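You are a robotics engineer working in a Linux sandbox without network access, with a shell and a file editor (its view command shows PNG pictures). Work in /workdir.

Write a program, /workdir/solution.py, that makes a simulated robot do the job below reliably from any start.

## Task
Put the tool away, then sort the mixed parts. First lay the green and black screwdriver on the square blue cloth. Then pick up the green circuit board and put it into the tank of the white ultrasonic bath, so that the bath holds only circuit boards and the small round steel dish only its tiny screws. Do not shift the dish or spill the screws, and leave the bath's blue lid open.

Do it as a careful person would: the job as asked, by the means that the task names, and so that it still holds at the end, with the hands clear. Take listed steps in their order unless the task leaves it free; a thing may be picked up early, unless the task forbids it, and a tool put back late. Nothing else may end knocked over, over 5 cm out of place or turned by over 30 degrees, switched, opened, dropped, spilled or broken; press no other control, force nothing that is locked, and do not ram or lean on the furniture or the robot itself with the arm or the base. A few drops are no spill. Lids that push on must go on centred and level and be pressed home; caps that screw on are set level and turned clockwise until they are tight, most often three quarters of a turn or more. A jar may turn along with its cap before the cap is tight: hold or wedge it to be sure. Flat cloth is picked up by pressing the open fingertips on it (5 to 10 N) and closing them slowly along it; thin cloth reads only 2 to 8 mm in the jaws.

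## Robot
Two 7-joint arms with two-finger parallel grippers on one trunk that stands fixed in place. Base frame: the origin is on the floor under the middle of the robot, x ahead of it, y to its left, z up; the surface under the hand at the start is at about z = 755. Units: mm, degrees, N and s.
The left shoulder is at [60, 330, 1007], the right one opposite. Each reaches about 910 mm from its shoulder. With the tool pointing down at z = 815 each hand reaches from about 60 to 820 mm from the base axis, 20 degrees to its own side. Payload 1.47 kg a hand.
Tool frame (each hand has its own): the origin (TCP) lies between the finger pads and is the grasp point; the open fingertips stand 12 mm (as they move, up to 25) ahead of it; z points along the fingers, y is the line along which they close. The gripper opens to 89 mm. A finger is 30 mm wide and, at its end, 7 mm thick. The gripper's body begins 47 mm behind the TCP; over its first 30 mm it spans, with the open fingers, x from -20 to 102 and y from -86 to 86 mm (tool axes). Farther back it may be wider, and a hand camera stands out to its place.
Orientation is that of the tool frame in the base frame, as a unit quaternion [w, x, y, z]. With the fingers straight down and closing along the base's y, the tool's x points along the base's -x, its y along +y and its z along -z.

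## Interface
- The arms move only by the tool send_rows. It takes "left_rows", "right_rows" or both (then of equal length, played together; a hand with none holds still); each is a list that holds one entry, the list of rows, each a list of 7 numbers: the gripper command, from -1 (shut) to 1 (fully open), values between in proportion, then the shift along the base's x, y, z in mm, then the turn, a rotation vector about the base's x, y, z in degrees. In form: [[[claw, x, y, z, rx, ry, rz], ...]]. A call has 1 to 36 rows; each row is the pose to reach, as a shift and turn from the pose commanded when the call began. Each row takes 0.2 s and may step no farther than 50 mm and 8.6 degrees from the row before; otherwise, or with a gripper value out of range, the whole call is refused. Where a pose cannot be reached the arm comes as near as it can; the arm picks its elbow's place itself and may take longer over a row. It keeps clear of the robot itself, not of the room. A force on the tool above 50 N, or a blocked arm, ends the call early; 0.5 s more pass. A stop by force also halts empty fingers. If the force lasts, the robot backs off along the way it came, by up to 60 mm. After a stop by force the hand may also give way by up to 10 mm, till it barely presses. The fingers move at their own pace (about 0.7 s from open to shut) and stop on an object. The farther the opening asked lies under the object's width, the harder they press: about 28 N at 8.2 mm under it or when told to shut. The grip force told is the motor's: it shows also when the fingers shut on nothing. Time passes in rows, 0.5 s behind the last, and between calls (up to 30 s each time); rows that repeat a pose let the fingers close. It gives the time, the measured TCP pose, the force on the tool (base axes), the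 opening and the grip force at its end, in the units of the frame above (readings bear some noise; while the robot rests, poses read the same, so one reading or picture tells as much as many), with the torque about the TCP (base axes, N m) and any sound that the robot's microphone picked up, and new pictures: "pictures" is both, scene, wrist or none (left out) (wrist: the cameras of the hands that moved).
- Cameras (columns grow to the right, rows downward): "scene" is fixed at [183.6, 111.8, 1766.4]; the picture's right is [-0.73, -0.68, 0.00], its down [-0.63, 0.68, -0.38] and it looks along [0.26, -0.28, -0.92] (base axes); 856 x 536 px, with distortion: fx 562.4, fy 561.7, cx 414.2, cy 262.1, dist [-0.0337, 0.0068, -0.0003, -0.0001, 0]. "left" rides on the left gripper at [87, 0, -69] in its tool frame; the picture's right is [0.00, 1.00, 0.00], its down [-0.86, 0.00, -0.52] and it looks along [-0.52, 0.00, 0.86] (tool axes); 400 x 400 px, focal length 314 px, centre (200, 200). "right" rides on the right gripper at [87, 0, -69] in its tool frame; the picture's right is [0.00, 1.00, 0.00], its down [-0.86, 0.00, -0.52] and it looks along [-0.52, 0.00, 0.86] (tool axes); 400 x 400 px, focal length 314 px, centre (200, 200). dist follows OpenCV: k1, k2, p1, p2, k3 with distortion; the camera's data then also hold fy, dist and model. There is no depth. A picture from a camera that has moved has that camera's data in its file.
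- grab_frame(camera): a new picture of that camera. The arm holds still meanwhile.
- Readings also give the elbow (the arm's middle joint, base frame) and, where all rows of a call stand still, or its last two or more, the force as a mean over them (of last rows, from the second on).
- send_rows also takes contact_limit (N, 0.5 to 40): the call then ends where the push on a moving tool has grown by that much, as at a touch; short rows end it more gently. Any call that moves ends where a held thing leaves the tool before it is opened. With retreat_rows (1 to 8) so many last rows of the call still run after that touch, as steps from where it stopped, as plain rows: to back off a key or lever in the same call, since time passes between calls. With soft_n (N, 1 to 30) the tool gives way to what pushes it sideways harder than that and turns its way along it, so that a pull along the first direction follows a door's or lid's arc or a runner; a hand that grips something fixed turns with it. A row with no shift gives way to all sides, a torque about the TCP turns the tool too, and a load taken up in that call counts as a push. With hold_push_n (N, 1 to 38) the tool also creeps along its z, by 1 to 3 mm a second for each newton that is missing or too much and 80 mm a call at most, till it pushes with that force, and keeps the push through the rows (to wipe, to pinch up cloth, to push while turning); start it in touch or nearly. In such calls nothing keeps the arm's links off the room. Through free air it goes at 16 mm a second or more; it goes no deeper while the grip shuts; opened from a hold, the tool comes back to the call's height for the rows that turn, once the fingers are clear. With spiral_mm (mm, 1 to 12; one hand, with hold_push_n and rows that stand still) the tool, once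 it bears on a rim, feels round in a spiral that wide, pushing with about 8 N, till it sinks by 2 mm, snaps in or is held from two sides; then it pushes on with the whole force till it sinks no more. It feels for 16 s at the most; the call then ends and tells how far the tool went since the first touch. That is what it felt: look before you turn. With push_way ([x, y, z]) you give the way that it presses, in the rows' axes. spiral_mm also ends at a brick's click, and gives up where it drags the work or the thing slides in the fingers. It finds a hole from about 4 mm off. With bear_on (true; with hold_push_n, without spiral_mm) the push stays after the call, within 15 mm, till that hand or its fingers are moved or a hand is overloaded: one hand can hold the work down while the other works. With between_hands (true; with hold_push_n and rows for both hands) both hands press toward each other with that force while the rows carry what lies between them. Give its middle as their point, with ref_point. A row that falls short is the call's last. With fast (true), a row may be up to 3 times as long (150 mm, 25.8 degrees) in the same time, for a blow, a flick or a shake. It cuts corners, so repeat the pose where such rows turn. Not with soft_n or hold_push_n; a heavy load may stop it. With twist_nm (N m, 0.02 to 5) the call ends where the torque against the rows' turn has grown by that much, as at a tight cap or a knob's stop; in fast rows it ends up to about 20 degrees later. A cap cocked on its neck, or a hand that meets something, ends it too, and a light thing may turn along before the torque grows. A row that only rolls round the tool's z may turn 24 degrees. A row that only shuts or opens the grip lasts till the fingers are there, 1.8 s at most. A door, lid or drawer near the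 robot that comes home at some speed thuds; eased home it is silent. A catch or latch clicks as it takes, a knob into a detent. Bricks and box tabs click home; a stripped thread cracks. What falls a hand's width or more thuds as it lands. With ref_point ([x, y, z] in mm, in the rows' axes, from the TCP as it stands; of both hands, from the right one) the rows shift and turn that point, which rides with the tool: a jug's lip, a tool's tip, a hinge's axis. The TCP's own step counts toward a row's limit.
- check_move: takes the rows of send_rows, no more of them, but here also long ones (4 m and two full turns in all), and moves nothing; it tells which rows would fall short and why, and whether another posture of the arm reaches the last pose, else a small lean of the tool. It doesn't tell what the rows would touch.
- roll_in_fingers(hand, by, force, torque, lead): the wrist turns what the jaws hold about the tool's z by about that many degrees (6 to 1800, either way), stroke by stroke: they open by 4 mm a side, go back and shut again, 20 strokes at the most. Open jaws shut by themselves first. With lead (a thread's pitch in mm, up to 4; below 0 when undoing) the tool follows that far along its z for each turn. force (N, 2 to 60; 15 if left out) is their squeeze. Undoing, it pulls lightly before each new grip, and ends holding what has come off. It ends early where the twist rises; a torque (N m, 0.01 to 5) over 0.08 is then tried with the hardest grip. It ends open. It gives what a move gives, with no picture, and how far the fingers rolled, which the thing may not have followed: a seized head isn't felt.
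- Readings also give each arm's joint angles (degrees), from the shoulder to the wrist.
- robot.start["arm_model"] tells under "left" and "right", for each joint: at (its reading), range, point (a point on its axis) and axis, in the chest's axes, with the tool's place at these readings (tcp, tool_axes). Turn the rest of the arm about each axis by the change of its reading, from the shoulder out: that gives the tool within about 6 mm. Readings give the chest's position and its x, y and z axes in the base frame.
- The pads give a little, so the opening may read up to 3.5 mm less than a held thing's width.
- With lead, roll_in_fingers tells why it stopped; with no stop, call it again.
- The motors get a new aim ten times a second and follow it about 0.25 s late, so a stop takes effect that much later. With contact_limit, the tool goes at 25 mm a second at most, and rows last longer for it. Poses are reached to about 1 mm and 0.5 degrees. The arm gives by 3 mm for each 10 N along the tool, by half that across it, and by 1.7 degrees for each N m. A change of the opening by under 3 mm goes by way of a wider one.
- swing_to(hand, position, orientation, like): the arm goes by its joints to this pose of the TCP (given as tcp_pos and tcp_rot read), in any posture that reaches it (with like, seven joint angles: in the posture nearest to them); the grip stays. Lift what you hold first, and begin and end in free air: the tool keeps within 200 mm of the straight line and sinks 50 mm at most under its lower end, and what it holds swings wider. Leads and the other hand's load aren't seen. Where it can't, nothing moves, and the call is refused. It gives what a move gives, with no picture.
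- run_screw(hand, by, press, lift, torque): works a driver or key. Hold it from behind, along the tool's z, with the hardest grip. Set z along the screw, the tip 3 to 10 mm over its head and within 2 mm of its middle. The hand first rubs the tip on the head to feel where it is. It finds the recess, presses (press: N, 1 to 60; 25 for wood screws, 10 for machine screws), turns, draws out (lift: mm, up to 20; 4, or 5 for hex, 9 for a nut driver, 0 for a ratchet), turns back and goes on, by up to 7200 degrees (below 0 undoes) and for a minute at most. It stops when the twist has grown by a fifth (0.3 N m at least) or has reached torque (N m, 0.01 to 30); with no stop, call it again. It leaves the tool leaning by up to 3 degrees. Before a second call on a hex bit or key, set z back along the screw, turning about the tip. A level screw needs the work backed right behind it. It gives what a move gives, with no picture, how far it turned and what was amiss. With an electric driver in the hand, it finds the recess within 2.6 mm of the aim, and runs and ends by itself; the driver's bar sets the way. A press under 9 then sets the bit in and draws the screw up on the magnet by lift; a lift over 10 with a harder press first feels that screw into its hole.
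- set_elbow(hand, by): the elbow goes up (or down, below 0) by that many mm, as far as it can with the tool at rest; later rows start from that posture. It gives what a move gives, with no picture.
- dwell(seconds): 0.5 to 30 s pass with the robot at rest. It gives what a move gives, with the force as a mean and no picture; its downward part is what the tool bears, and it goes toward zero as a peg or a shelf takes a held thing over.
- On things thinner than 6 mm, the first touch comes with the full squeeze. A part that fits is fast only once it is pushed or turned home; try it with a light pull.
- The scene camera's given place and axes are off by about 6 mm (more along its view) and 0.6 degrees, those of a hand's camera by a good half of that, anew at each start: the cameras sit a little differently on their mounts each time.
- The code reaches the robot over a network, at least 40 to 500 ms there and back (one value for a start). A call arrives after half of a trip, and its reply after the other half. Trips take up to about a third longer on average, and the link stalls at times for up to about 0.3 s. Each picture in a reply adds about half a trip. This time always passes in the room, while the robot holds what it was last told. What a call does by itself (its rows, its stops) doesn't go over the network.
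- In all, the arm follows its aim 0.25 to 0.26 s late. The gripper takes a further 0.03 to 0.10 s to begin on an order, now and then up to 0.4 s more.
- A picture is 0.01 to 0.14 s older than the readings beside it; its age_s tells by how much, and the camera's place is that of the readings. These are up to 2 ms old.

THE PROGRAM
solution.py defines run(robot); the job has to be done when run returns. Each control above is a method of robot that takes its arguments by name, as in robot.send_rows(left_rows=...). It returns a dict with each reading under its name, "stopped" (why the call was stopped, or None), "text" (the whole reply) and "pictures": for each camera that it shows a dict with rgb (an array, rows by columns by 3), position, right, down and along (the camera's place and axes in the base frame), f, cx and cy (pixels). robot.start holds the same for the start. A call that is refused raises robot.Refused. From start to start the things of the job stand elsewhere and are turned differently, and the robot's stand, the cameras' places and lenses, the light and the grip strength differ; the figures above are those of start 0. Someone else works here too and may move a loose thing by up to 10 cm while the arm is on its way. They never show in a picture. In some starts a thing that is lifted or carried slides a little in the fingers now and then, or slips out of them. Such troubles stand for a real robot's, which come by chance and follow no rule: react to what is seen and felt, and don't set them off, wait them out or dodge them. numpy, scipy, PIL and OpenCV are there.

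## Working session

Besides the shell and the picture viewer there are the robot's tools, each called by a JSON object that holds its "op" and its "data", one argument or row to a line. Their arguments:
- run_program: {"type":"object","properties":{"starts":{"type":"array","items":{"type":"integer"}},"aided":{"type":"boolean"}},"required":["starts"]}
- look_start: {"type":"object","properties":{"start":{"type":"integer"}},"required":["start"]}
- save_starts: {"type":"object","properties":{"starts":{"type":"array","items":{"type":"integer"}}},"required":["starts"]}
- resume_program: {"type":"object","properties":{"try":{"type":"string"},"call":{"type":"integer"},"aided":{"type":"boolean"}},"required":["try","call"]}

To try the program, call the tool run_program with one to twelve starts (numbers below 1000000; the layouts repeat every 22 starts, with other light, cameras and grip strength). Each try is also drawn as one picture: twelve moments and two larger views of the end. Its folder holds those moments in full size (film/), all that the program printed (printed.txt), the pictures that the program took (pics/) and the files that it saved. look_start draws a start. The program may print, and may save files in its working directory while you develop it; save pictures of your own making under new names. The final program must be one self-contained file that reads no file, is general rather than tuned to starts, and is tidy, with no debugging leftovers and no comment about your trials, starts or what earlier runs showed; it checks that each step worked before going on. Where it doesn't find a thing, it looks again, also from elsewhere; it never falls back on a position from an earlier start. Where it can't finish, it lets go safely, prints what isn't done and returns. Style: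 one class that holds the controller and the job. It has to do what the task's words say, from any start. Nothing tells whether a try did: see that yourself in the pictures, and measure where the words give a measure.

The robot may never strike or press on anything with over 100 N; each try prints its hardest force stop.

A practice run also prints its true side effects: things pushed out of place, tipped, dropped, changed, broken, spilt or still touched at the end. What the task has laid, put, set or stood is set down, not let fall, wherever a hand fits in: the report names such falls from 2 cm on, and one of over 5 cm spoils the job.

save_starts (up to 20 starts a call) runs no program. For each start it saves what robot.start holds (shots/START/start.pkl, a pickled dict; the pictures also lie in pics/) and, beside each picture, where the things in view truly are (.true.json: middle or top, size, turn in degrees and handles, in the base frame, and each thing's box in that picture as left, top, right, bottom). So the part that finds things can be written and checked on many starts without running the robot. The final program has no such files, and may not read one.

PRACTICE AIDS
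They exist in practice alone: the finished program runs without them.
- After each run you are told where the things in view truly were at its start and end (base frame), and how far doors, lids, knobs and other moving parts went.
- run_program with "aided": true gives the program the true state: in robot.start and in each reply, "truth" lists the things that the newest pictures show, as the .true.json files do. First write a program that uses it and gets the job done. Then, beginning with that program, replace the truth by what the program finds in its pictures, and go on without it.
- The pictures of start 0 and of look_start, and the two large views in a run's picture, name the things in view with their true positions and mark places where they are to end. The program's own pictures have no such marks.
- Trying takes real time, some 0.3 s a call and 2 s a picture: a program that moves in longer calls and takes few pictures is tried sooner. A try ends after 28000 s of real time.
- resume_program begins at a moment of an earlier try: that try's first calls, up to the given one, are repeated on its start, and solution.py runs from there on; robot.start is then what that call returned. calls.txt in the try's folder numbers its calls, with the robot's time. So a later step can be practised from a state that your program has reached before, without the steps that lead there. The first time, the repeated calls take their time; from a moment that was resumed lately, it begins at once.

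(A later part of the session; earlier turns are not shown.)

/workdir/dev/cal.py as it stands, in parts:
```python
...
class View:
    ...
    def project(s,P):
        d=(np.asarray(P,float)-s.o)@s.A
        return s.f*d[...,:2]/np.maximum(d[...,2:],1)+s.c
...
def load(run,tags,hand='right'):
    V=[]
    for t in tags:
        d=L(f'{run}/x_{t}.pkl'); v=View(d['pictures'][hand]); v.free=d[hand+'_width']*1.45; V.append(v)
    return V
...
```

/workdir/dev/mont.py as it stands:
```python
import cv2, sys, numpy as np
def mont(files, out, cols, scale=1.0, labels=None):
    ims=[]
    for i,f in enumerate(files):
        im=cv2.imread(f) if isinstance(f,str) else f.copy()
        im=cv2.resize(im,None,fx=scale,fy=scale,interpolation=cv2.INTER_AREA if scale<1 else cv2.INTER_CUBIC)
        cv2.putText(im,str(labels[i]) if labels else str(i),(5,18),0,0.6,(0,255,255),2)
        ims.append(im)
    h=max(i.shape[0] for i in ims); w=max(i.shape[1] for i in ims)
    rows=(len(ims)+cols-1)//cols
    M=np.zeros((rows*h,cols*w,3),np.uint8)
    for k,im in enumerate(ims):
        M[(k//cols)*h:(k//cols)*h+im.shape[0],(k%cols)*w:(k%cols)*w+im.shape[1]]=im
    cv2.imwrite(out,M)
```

```bash
cd /workdir; cat > dev/data.py <<'E'
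import pickle,glob,numpy as np
def runs(pat=('008','014','015','016')):
    for p in pat:
        for f in sorted(glob.glob('runs/%s_*/views.pkl'%p)):
            yield f[5:-10],pickle.load(open(f,'rb'))
SD='green precision screwdriver'; BD='green circuit board'; DI='steel screw dish'; BA='ultrasonic bath'; CL='blue cleaning cloth'
E
python - <<'E'
import sys; sys.path.insert(0,'dev')
from data import *; from geo import project
import cv2
from mont import mont
ims=[];lab=[]
def samp(p,P,r=1):
    u,v=project(p,P).astype(int); return np.median(p['rgb'][v-r:v+r+1,u-r:u+r+1].reshape(-1,3),0).astype(int)
for n,V in runs(('008','014','015')):
    T=V['b0']['truth']; ba=np.array(T[BA]['centre'])
    p=V['d3']['pic']; a=p['rgb'][:230].reshape(-1,3); wood=np.median(a,0)
    g=a[(a[:,1]>1.3*a[:,0])]
    s=V['s0_0']['pic']['rgb'][:230,120:280].reshape(-1,3); sg=s[s[:,1]>1.4*s[:,0]]
    print(n[4:],'wood',wood.astype(int),(wood/wood[1]).round(2),'board',np.median(g,0).astype(int),'sd',np.median(sg,0).astype(int),'cloth',samp(V['v2']['pic'],np.array(T[CL]['centre']),3),'bath',samp(V['b0']['pic'],ba+[-60,0,55]))
    ims+=[cv2.resize(V[k]['pic']['rgb'][60:260,100:300,::-1],(200,200)) for k in ('d0','d3')]+[cv2.resize(V[k]['pic']['rgb'][:,:,::-1],(200,200),interpolation=cv2.INTER_AREA) for k in ('v2','b0')]; lab+=[n[9:],'','','']
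mont(ims,'dev/m1.png',8,1,lab)
E
```

```text
start64 wood [112  95  72] [1.18 1.   0.76] board [25 72 43] sd [ 50 107  67] cloth [ 58  90 125] bath [165 166 153]
start66 wood [140 119  94] [1.18 1.   0.79] board [36 91 58] sd [ 57 138  74] cloth [36 35 38] bath [197 198 189]
start69 wood [140 115  87] [1.22 1.   0.76] board [36 90 54] sd [ 55 131  67] cloth [40 35 31] bath [232 226 206]
start73 wood [141 118  90] [1.19 1.   0.76] board [37 92 57] sd [ 70 152  84] cloth [ 70 103 142] bath [211 208 192]
start67 wood [89 70 52] [1.27 1.   0.74] board [18 53 30] sd [ 40 102  50] cloth [ 54  80 109] bath [152 146 132]
start68 wood [134 104  73] [1.29 1.   0.7 ] board [32 80 44] sd [ 62 131  65] cloth [ 71  98 127] bath [193 179 154]
start74 wood [119  98  75] [1.21 1.   0.77] board [28 75 46] sd [ 54 122  67] cloth [ 72 107 148] bath [209 207 192]
start77 wood [120 101  77] [1.19 1.   0.76] board [27 77 46] sd [ 60 145  77] cloth [ 74 112 154] bath [200 201 186]
start79 wood [137 116  89] [1.18 1.   0.77] board [32 88 54] sd [ 65 158  83] cloth [ 75 114 156] bath [210 211 196]
start80 wood [113  94  70] [1.2  1.   0.74] board [27 73 44] sd [ 48 121  61] cloth [ 64  96 131] bath [169 167 154]
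start81 wood [125 102  76] [1.23 1.   0.75] board [31 79 47] sd [ 48 114  56] cloth [40 36 30] bath [202 195 176]
start84 wood [126 107  83] [1.18 1.   0.78] board [30 81 50] sd [ 55 134  71] cloth [ 68 104 146] bath [198 197 186]
start85 wood [128 108  85] [1.19 1.   0.79] board [31 83 52] sd [ 60 135  76] cloth [ 65  97 139] bath [191 188 181]
start87 wood [149 120  91] [1.24 1.   0.76] board [38 94 57] sd [ 69 148  80] cloth [ 86 122 156] bath [234 223 205]
```

View /workdir/dev/m1.png

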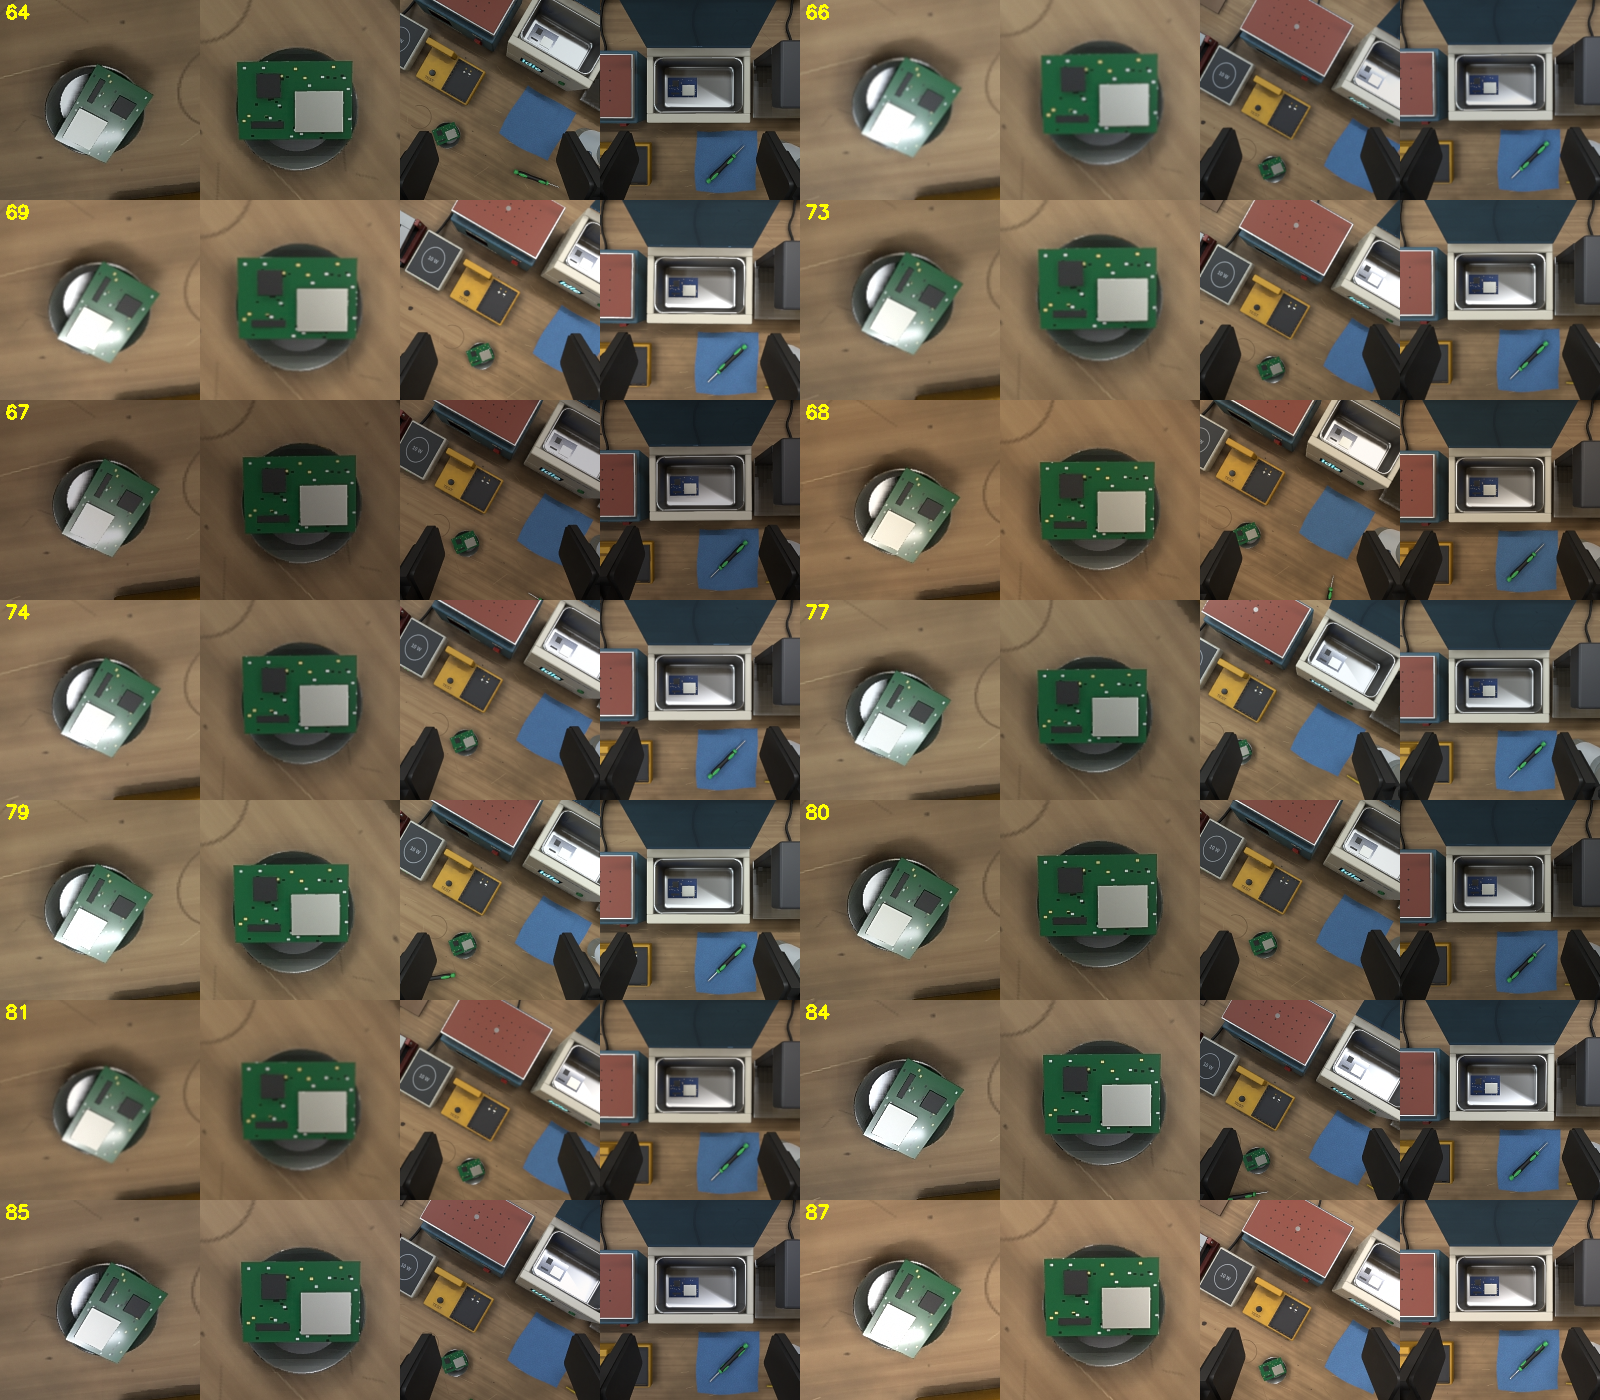

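```bash
cd /workdir; cat > dev/vis.py <<'E'
import itertools
import cv2
import numpy as np
from scipy.optimize import least_squares
from scipy.spatial.transform import Rotation

WOOD = np.array([1.21, 1.0, 0.76])
MOUNT_SPREAD = np.array([4, 4, 8, 0.5, 0.5, 0.5])

class Vis:
    def __init__(self):
        self.mount = np.zeros(6)
        self.bench = 755.0
        self.bench_spread = 5.0
        self.gain = np.ones(3) / 100

    def camera(self, view):
        axes = np.array([view["right"], view["down"], view["along"]], float).T
        turn = Rotation.from_rotvec(self.mount[3:], degrees=True).as_matrix()
        return view["position"] + axes @ self.mount[:3], axes @ turn

    def project(self, view, points):
        place, axes = self.camera(view)
        local = (points - place) @ axes
        return view["f"] * local[..., :2] / np.maximum(local[..., 2:], 1) + [view["cx"] - 0.5, view["cy"] - 0.5]

    def on_bench(self, view, pixels):
        place, axes = self.camera(view)
        rays = np.c_[(pixels + 0.5 - [view["cx"], view["cy"]]) / view["f"], np.ones(len(pixels))] @ axes.T
        return place + rays * (self.bench - place[2]) / rays[:, 2:]

    def grid(self, centre, radius, cell, height):
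        steps = np.arange(-round(radius / cell), round(radius / cell) + 1) * cell
        return np.dstack(np.broadcast_arrays(centre[0] + steps, centre[1] + steps[:, None], self.bench + height))

    def sample(self, view, layer, points):
        pixels = self.project(view, points).astype(np.float32)
        return cv2.remap(view[layer], pixels, None, cv2.INTER_LINEAR)

    def balance(self, views):
        pixels = np.concatenate([view["rgb"][::4, ::4].reshape(-1, 3) for view in views]) + 1.0
        ratios = np.log(pixels[:, :2] / pixels[:, 1:]) - np.log(WOOD[:2] / WOOD[1:])
        self.gain = WOOD / np.median(pixels[np.abs(ratios).max(1) < 0.12], 0)

    def classify(self, view):
        red, green, blue = np.moveaxis(view["rgb"] * self.gain + 0.03, 2, 0)
        def ramp(value, low, high):
            return np.clip((value - low) / (high - low), 0, 1)
        light = np.maximum(np.maximum(red, green), blue)
        warm = np.log(red / blue)
        rows, columns = np.indices(light.shape)
        seen = (rows < 230) | (np.abs(columns - view["cx"]) < 1.25 * view["opening"])
        layers = {
            "seen": 1.0,
            "grain": np.log(red + green + blue),
            "green": ramp(np.log(green / np.maximum(red, blue)), 0.03, 0.3),
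            "blue": ramp(np.log(blue / np.maximum(1.4 * red, green)), 0.0, 0.15) * ramp(light, 0.45, 0.65),
            "black": ramp(light, 0.65, 0.45) * ramp(np.abs(warm), 0.3, 0.15),
            "grey": ramp(np.abs(warm), 0.36, 0.14),
            "white": ramp(np.abs(warm - 0.08), 0.25, 0.15) * ramp(light, 1.0, 1.4),
            "wood": ramp(np.abs(np.log(red / green) - 0.18), 0.16, 0.1) * ramp(np.abs(np.log(green / blue) - 0.27), 0.17, 0.11),
        }
        layers["handle"] = np.maximum(layers["green"], layers["black"])
        view.update({name: (layer * seen).astype(np.float32) for name, layer in layers.items()})
        return view

    def match_grain(self, first, second, reach):
        """Pixel pairs that show the same spot of the bench, with a weight matrix for each."""
        near = min(first, second, key=lambda view: view["position"][2])
        cell = (max(first["position"][2], second["position"][2]) - self.bench) / 300
        points = self.grid(self.on_bench(near, np.array([[200, 160]]))[0], 0.8 * (near["position"][2] - self.bench), cell, 0)
        half, slack = 12, int(reach / cell) + 2
        grains, usable = [], np.ones(points.shape[:2], np.uint8)
        for view in (first, second):
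            wood = (self.sample(view, "wood", points) > 0.3).astype(np.float32)
            grain = self.sample(view, "grain", points)
            fine, coarse = (cv2.GaussianBlur(grain * wood, (0, 0), sigma) / (cv2.GaussianBlur(wood, (0, 0), sigma) + 1e-4) for sigma in (1.0, 4.0))
            wood = cv2.erode(wood, np.ones((5, 5)))
            grains.append(np.clip(fine - coarse, -0.08, 0.08) * wood)
            usable &= cv2.blur(wood, (2 * half + 1,) * 2, borderType=cv2.BORDER_CONSTANT) > 0.98
        spots = cv2.goodFeaturesToTrack(grains[0], 80, 0.005, 14, mask=usable, blockSize=15)
        padded = np.pad(grains[1], slack)
        found = []
        for x, y in [] if spots is None else spots[:, 0].astype(int):
            patch = grains[0][y - half:y + half + 1, x - half:x + half + 1]
            window = padded[y - half:y + half + 2 * slack + 1, x - half:x + half + 2 * slack + 1]
            fit = cv2.matchTemplate(window, patch, cv2.TM_CCOEFF_NORMED)
            _, best, _, (i, j) = cv2.minMaxLoc(fit)
            if best < 0.7 or min(i, j) == 0 or max(i, j) == 2 * slack:
                continue
            peak = fit[j - 1:j + 2, i - 1:i + 2].astype(float)
            twist = (peak[0, 2] + peak[2, 0] - peak[0, 0] - peak[2, 2]) / 4
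            bend = np.array([[2 * best - peak[1, 0] - peak[1, 2], twist], [twist, 2 * best - peak[0, 1] - peak[2, 1]]])
            if np.linalg.det(bend) < 1e-4:
                continue
            shift = np.linalg.solve(bend, [peak[1, 2] - peak[1, 0], peak[2, 1] - peak[0, 1]]) / 2 + [i - slack, j - slack]
            weight = np.linalg.cholesky(bend / (1.03 - best)).T * 2 / cell
            found.append((self.project(first, points[y, x]), self.project(second, points[y, x] + [*(shift * cell), 0]), weight))
        return [np.array(column) for column in zip(*found)]

    def calibrate(self, views, reaches=(20, 5, 3)):
        bench = self.bench
        for reach in reaches:
            pairs = [(a, b, *matches) for a, b in itertools.combinations(views, 2) if (matches := self.match_grain(a, b, reach))]

            def gaps(values):
                self.mount, self.bench = values[:6], values[6]
                return np.concatenate([np.einsum("nij,nj->ni", weights, (self.on_bench(a, in_a) - self.on_bench(b, in_b))[:, :2]) for a, b, in_a, in_b, weights in pairs])

            def costs(values, trust):
                return np.r_[(gaps(values) * trust[:, None]).ravel(), values[:6] / MOUNT_SPREAD, (values[6] - bench) / self.bench_spread]

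            values = np.r_[self.mount, self.bench]
            for scale in np.geomspace(reach, 1, 5):
                trust = 1 / (1 + (gaps(values) ** 2).sum(1) / (2 * scale) ** 2)
                values = least_squares(costs, values, args=(trust / scale,), max_nfev=4).x
            g = np.linalg.norm(gaps(values), axis=1)
        return (g < 2).sum(), len(g), np.median(g)
E
cat > dev/tcal.py <<'E'
import sys,time; sys.path.insert(0,'dev')
from data import *; from vis import *
def prep(V):
    J=Vis(); W={}
    for k,v in V.items():
        W[k]=dict(v['pic']); W[k]['opening']=v['width']; W[k]['position']=np.array(W[k]['position'],float); W[k]['truth']=v['truth']
    J.balance([W['v%d'%i] for i in range(6)])
    for v in W.values(): J.classify(v)
    return J,W
if __name__=='__main__':
  np.set_printoptions(suppress=True,linewidth=200)
  out={}
  for n,V in runs():
    J,W=prep(V); t=time.time(); J.bench_spread=.3
    r=J.calibrate([W['v%d'%i] for i in range(6)]); m1=np.r_[J.mount,J.bench]; t1=time.time()-t
    J.bench=755.; r2=J.calibrate([W['v%d'%i] for i in range(6)]+[W['d%d'%i] for i in range(4)],(5,3)); m2=np.r_[J.mount,J.bench]
    out[n]=(m1,m2)
    print(n,'f',W['v0']['f'],m1.round(1),r[:2],round(r[2],1),'%.1fs'%t1,'|',m2.round(1),r2[:2],round(r2[2],1),flush=True)
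  pickle.dump(out,open('dev/mounts.pkl','wb'))
E
python dev/tcal.py
```

```text
008_start64 f 313.9 [  1.5  -0.4   0.6   0.2   0.1  -0.2 756.2] (np.int64(722), 730) 0.6 2.5s | [  1.7  -0.9   0.6   0.1   0.   -0.2 756.2] (np.int64(1573), 1607) 0.6
014_start66 f 313.9 [ -0.3   0.8   2.   -0.5  -0.2   0.2 754.9] (np.int64(681), 690) 0.4 2.4s | [ -0.6   0.9   1.5  -0.5  -0.1   0.2 756.3] (np.int64(1673), 1718) 0.6
014_start69 f 313.9 [  0.6  -0.7   5.2   0.2  -0.1  -0.4 755.5] (np.int64(742), 748) 0.6 2.8s | [  0.3  -0.6   5.    0.2  -0.   -0.4 756.3] (np.int64(1743), 1784) 0.7
014_start73 f 313.9 [ -1.3   4.7   5.   -0.1   0.1   0.2 754.7] (np.int64(645), 658) 0.5 2.4s | [ -1.5   5.3   4.4  -0.1   0.1   0.2 756.2] (np.int64(1602), 1645) 0.5
015_start67 f 313.9 [ -0.9   2.3  -3.    0.1   0.    0.4 755.1] (np.int64(766), 775) 0.3 2.7s | [ -1.4   2.6  -3.2   0.1   0.1   0.4 756.1] (np.int64(1751), 1782) 0.4
015_start68 f 313.9 [  0.6  -1.4  -3.   -0.1   0.1   0.  755.5] (np.int64(748), 750) 0.4 2.6s | [  0.2  -1.7  -2.6  -0.2   0.1  -0.  755.6] (np.int64(1597), 1626) 0.6
015_start74 f 313.9 [ -1.7   1.5  -0.8  -0.3   0.3   0.1 755.7] (np.int64(761), 768) 0.4 2.9s | [ -1.9   1.4  -0.6  -0.4   0.3   0.1 755.6] (np.int64(1705), 1743) 0.5
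015_start77 f 313.9 [  2.8  -4.2  -7.8  -0.1  -0.2  -0.  755. ] (np.int64(697), 714) 0.7 2.6s | [  2.3  -3.2  -8.3   0.   -0.1   0.  756.1] (np.int64(1559), 1639) 0.7
015_start79 f 313.9 [  3.9  -2.5   0.8   0.2  -0.   -0.  753.5] (np.int64(718), 725) 0.6 2.8s | [  3.7  -2.    0.3   0.2  -0.    0.  754.7] (np.int64(1557), 1608) 0.7
015_start80 f 313.9 [ -0.1   0.3   4.3  -0.1   0.2   0.2 756.1] (np.int64(764), 766) 0.5 2.9s | [ -0.1   0.5   4.2  -0.1   0.2   0.2 756.2] (np.int64(1676), 1705) 0.5
015_start81 f 313.9 [  0.1  -2.   -2.5  -0.   -0.1  -0.2 755.8] (np.int64(656), 664) 0.5 2.5s | [  0.2  -2.   -2.4  -0.1  -0.1  -0.3 756.4] (np.int64(1667), 1709) 0.7
015_start84 f 313.9 [ -1.2   1.4   2.6  -0.1  -0.3  -0.1 755.7] (np.int64(695), 703) 0.4 2.9s | [ -1.3   1.3   2.5  -0.1  -0.3  -0.1 755.7] (np.int64(1554), 1583) 0.5
015_start85 f 313.9 [ -2.5  -1.    5.3   0.2   0.    0.  755.8] (np.int64(663), 668) 0.4 3.7s | [ -2.3  -0.8   5.1   0.2   0.    0.  756.2] (np.int64(1470), 1528) 0.5
015_start87 f 313.9 [ -2.4   1.   -0.3   0.1  -0.1   0.1 754.6] (np.int64(663), 669) 0.4 3.0s | [ -2.5   1.5  -0.8   0.1  -0.1   0.1 755.8] (np.int64(1680), 1709) 0.6
016_start64 f 313.9 [  1.3  -0.4   0.7   0.2   0.1  -0.2 756.2] (np.int64(716), 720) 0.6 3.0s | [  1.5  -0.9   0.5   0.1   0.1  -0.2 756.5] (np.int64(1569), 1600) 0.6
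016_start77 f 313.9 [  2.9  -4.2  -8.   -0.   -0.2  -0.  754.8] (np.int64(693), 705) 0.8 3.0s | [  2.6  -3.3  -8.5   0.   -0.2  -0.  756.2] (np.int64(1567), 1610) 0.7
016_start81 f 313.9 [  0.8  -2.1  -2.1  -0.   -0.2  -0.2 755.3] (np.int64(641), 652) 0.5 2.9s | [  0.   -2.3  -1.9  -0.1  -0.1  -0.3 756.1] (np.int64(1600), 1684) 0.7
```

```bash
cd /workdir; cat > dev/t2.py <<'E'
import sys,time; sys.path.insert(0,'dev')
from tcal import *
np.set_printoptions(suppress=True,linewidth=200)
M=pickle.load(open('dev/mounts.pkl','rb'))
for n,V in list(runs())[:14:2]:
    J,W=prep(V); J.mount=M[n][1][:6]; J.bench=M[n][1][6]
    views=[W['v%d'%i] for i in range(6)]+[W['d%d'%i] for i in range(4)]
    pairs=[(a,b,*m) for a,b in itertools.combinations(views,2) if (m:=J.match_grain(a,b,3))]
    def und(p,x):
        q=(p+.5-200); return q*(1+x[7]/100+x[8]/100*(q**2).sum(1,keepdims=True)/314**2)+199.5
    def f(x):
        J.mount,J.bench=x[:6],x[6]
        return np.concatenate([np.einsum('nij,nj->ni',w,(J.on_bench(a,und(p,x))-J.on_bench(b,und(q,x)))[:,:2]) for a,b,p,q,w in pairs]).ravel()
    o=[]
    for m in ([0,0],[1,0],[1,1]):
        k=np.r_[np.ones(7),m]
        s=least_squares(lambda x:f(x*k),np.r_[M[n][1],0,0],loss='cauchy'); o+=[(s.x*k)[[2,6,7,8]].round(2),round(s.cost)]
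    print(n,*o,flush=True)
from mont import mont
ims=[]
for n,V in list(runs())[:12]:
    J,W=prep(V); J.mount=M[n][1][:6]; J.bench=755
    v=W['s0_0']; t=v['truth'][SD]; a=np.radians(t['yaw']); u=np.array([np.cos(a),np.sin(a),0]); w=np.array([-u[1],u[0],0])
    P=np.array(t['centre'])+np.arange(-80,80,.25)[None,:,None]*u+np.arange(-15,15,.25)[:,None,None]*w
    im=J.sample(v,'rgb',P)[:,:,::-1].copy()
    for x in range(0,640,40): cv2.line(im,(x,0),(x,14 if x!=320 else 30),(255,255,255))
    ims.append(im)
    if len(ims)%4==2: ims[-1]=(np.dstack([J.sample(v,k,P) for k in ('grey','green','black')])*255).astype(np.uint8)
mont(ims,'dev/m1.png',2,1)
E
python dev/t2.py
```

```text
008_start64 [  0.58 756.19   0.     0.  ] 343 [ -0.02 756.26  -0.16   0.  ] 329 [  0.   756.26  -0.17   0.07] 329
014_start69 [  4.95 756.34   0.     0.  ] 462 [  4.59 756.42  -0.09   0.  ] 458 [  4.62 756.43  -0.14   0.24] 452
015_start67 [ -3.27 756.1    0.     0.  ] 281 [ -3.06 756.07   0.06   0.  ] 279 [ -3.06 756.07   0.06  -0.02] 279
015_start74 [ -0.61 755.57   0.     0.  ] 332 [  0.01 755.48   0.17   0.  ] 318 [  0.04 755.48   0.14   0.14] 315
015_start79 [  0.27 754.82   0.     0.  ] 462 [  0.49 754.78   0.06   0.  ] 461 [  0.48 754.79   0.07  -0.06] 461
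015_start81 [ -2.42 756.47   0.     0.  ] 475 [ -1.95 756.41   0.13   0.  ] 469 [ -1.92 756.41   0.11   0.13] 468
015_start85 [  5.02 756.29   0.     0.  ] 357 [  4.96 756.3   -0.01   0.  ] 357 [  4.99 756.29  -0.03   0.09] 356
```

View /workdir/dev/m1.png

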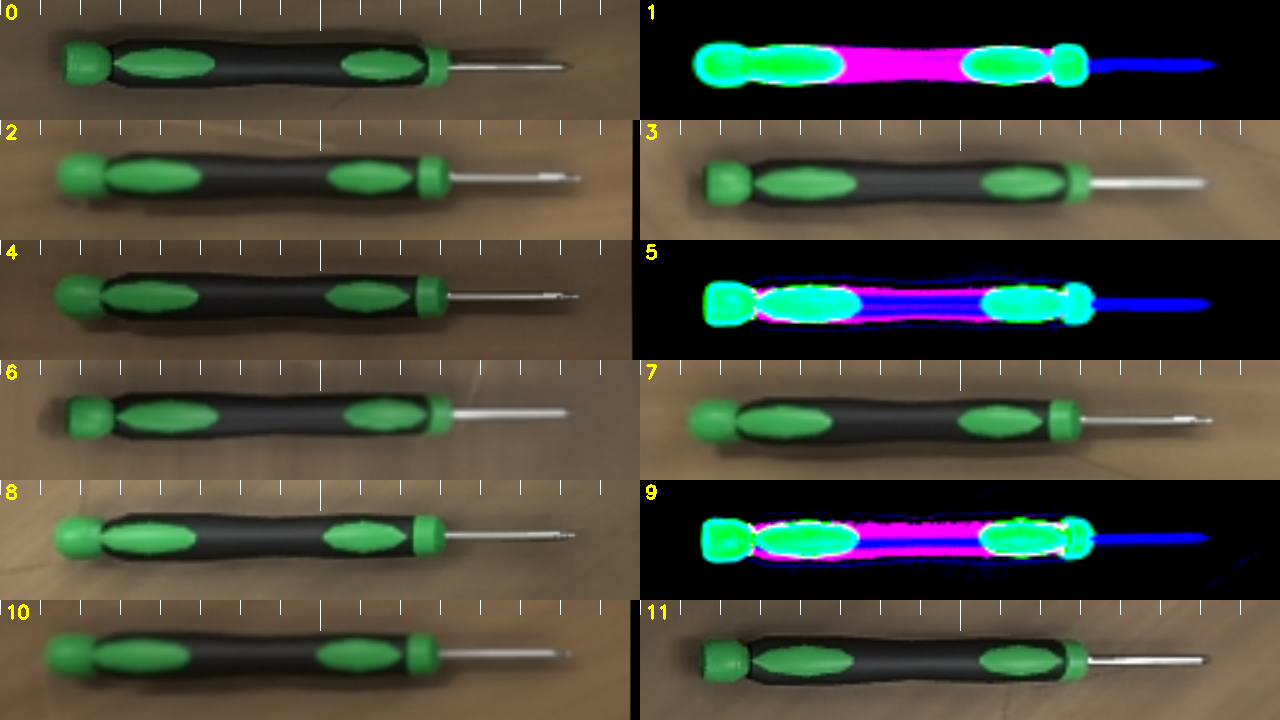

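```bash
cd /workdir; ls; ls dev; ls runs; cat dev/vis.py
```

```text
dev
pics
runs
shots
solution.py
start0
aided1.py
aided2.py
base.py
cal.py
data.py
geo.py
j2.py
kin.py
m1.png
m2.png
m3.png
mont.py
mounts.pkl
pp.sh
rel.py
summ.py
summ2.py
t2.py
tcal.py
vis.py
vm.py
003_start0
004_start2
005_start0
006_start44
006_start45
006_start46
006_start47
006_start48
006_start49
007_start50
007_start51
007_start52
007_start53
007_start54
007_start55
007_start56
007_start57
007_start58
007_start59
007_start60
007_start61
008_start64
009_start64
010_start0
011_start0
012_start0
013_start0
014_start66
014_start69
014_start73
015_start67
015_start68
015_start74
015_start77
015_start79
015_start80
015_start81
015_start84
015_start85
015_start87
016_start64
016_start77
016_start81
import itertools
import cv2
import numpy as np
from scipy.optimize import least_squares
from scipy.spatial.transform import Rotation

WOOD = np.array([1.21, 1.0, 0.76])
MOUNT_SPREAD = np.array([4, 4, 8, 0.5, 0.5, 0.5])

class Vis:
    def __init__(self):
        self.mount = np.zeros(6)
        self.bench = 755.0
        self.bench_spread = 5.0
        self.gain = np.ones(3) / 100

    def camera(self, view):
        axes = np.array([view["right"], view["down"], view["along"]], float).T
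        turn = Rotation.from_rotvec(self.mount[3:], degrees=True).as_matrix()
        return view["position"] + axes @ self.mount[:3], axes @ turn

    def project(self, view, points):
        place, axes = self.camera(view)
        local = (points - place) @ axes
        return view["f"] * local[..., :2] / np.maximum(local[..., 2:], 1) + [view["cx"] - 0.5, view["cy"] - 0.5]

    def on_bench(self, view, pixels):
        place, axes = self.camera(view)
        rays = np.c_[(pixels + 0.5 - [view["cx"], view["cy"]]) / view["f"], np.ones(len(pixels))] @ axes.T
        return place + rays * (self.bench - place[2]) / rays[:, 2:]

    def grid(self, centre, radius, cell, height):
        steps = np.arange(-round(radius / cell), round(radius / cell) + 1) * cell
        return np.dstack(np.broadcast_arrays(centre[0] + steps, centre[1] + steps[:, None], self.bench + height))

    def sample(self, view, layer, points):
        pixels = self.project(view, points).astype(np.float32)
        return cv2.remap(view[layer], pixels, None, cv2.INTER_LINEAR)

    def balance(self, views):
        pixels = np.concatenate([view["rgb"][::4, ::4].reshape(-1, 3) for view in views]) + 1.0
        ratios = np.log(pixels[:, :2] / pixels[:, 1:]) - np.log(WOOD[:2] / WOOD[1:])
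        self.gain = WOOD / np.median(pixels[np.abs(ratios).max(1) < 0.12], 0)

    def classify(self, view):
        red, green, blue = np.moveaxis(view["rgb"] * self.gain + 0.03, 2, 0)
        def ramp(value, low, high):
            return np.clip((value - low) / (high - low), 0, 1)
        light = np.maximum(np.maximum(red, green), blue)
        warm = np.log(red / blue)
        rows, columns = np.indices(light.shape)
        seen = (rows < 230) | (np.abs(columns - view["cx"]) < 1.25 * view["opening"])
        layers = {
            "seen": 1.0,
            "grain": np.log(red + green + blue),
            "green": ramp(np.log(green / np.maximum(red, blue)), 0.03, 0.3),
            "blue": ramp(np.log(blue / np.maximum(1.4 * red, green)), 0.0, 0.15) * ramp(light, 0.45, 0.65),
            "black": ramp(light, 0.65, 0.45) * ramp(np.abs(warm), 0.3, 0.15),
            "grey": ramp(np.abs(warm), 0.36, 0.14),
            "white": ramp(np.abs(warm - 0.08), 0.25, 0.15) * ramp(light, 1.0, 1.4),
            "wood": ramp(np.abs(np.log(red / green) - 0.18), 0.16, 0.1) * ramp(np.abs(np.log(green / blue) - 0.27), 0.17, 0.11),
        }
        layers["handle"] = np.maximum(layers["green"], layers["black"])
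        view.update({name: (layer * seen).astype(np.float32) for name, layer in layers.items()})
        return view

    def match_grain(self, first, second, reach):
        """Pixel pairs that show the same spot of the bench, with a weight matrix for each."""
        near = min(first, second, key=lambda view: view["position"][2])
        cell = (max(first["position"][2], second["position"][2]) - self.bench) / 300
        points = self.grid(self.on_bench(near, np.array([[200, 160]]))[0], 0.8 * (near["position"][2] - self.bench), cell, 0)
        half, slack = 12, int(reach / cell) + 2
        grains, usable = [], np.ones(points.shape[:2], np.uint8)
        for view in (first, second):
            wood = (self.sample(view, "wood", points) > 0.3).astype(np.float32)
            grain = self.sample(view, "grain", points)
            fine, coarse = (cv2.GaussianBlur(grain * wood, (0, 0), sigma) / (cv2.GaussianBlur(wood, (0, 0), sigma) + 1e-4) for sigma in (1.0, 4.0))
            wood = cv2.erode(wood, np.ones((5, 5)))
            grains.append(np.clip(fine - coarse, -0.08, 0.08) * wood)
            usable &= cv2.blur(wood, (2 * half + 1,) * 2, borderType=cv2.BORDER_CONSTANT) > 0.98
        spots = cv2.goodFeaturesToTrack(grains[0], 80, 0.005, 14, mask=usable, blockSize=15)
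        padded = np.pad(grains[1], slack)
        found = []
        for x, y in [] if spots is None else spots[:, 0].astype(int):
            patch = grains[0][y - half:y + half + 1, x - half:x + half + 1]
            window = padded[y - half:y + half + 2 * slack + 1, x - half:x + half + 2 * slack + 1]
            fit = cv2.matchTemplate(window, patch, cv2.TM_CCOEFF_NORMED)
            _, best, _, (i, j) = cv2.minMaxLoc(fit)
            if best < 0.7 or min(i, j) == 0 or max(i, j) == 2 * slack:
                continue
            peak = fit[j - 1:j + 2, i - 1:i + 2].astype(float)
            twist = (peak[0, 2] + peak[2, 0] - peak[0, 0] - peak[2, 2]) / 4
            bend = np.array([[2 * best - peak[1, 0] - peak[1, 2], twist], [twist, 2 * best - peak[0, 1] - peak[2, 1]]])
            if np.linalg.det(bend) < 1e-4:
                continue
            shift = np.linalg.solve(bend, [peak[1, 2] - peak[1, 0], peak[2, 1] - peak[0, 1]]) / 2 + [i - slack, j - slack]
            weight = np.linalg.cholesky(bend / (1.03 - best)).T * 2 / cell
            found.append((self.project(first, points[y, x]), self.project(second, points[y, x] + [*(shift * cell), 0]), weight))
        return [np.array(column) for column in zip(*found)]

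    def calibrate(self, views, reaches=(20, 5, 3)):
        bench = self.bench
        for reach in reaches:
            pairs = [(a, b, *matches) for a, b in itertools.combinations(views, 2) if (matches := self.match_grain(a, b, reach))]

            def gaps(values):
                self.mount, self.bench = values[:6], values[6]
                return np.concatenate([np.einsum("nij,nj->ni", weights, (self.on_bench(a, in_a) - self.on_bench(b, in_b))[:, :2]) for a, b, in_a, in_b, weights in pairs])

            def costs(values, trust):
                return np.r_[(gaps(values) * trust[:, None]).ravel(), values[:6] / MOUNT_SPREAD, (values[6] - bench) / self.bench_spread]

            values = np.r_[self.mount, self.bench]
            for scale in np.geomspace(reach, 1, 5):
                trust = 1 / (1 + (gaps(values) ** 2).sum(1) / (2 * scale) ** 2)
                values = least_squares(costs, values, args=(trust / scale,), max_nfev=4).x
            g = np.linalg.norm(gaps(values), axis=1)
        return (g < 2).sum(), len(g), np.median(g)
```

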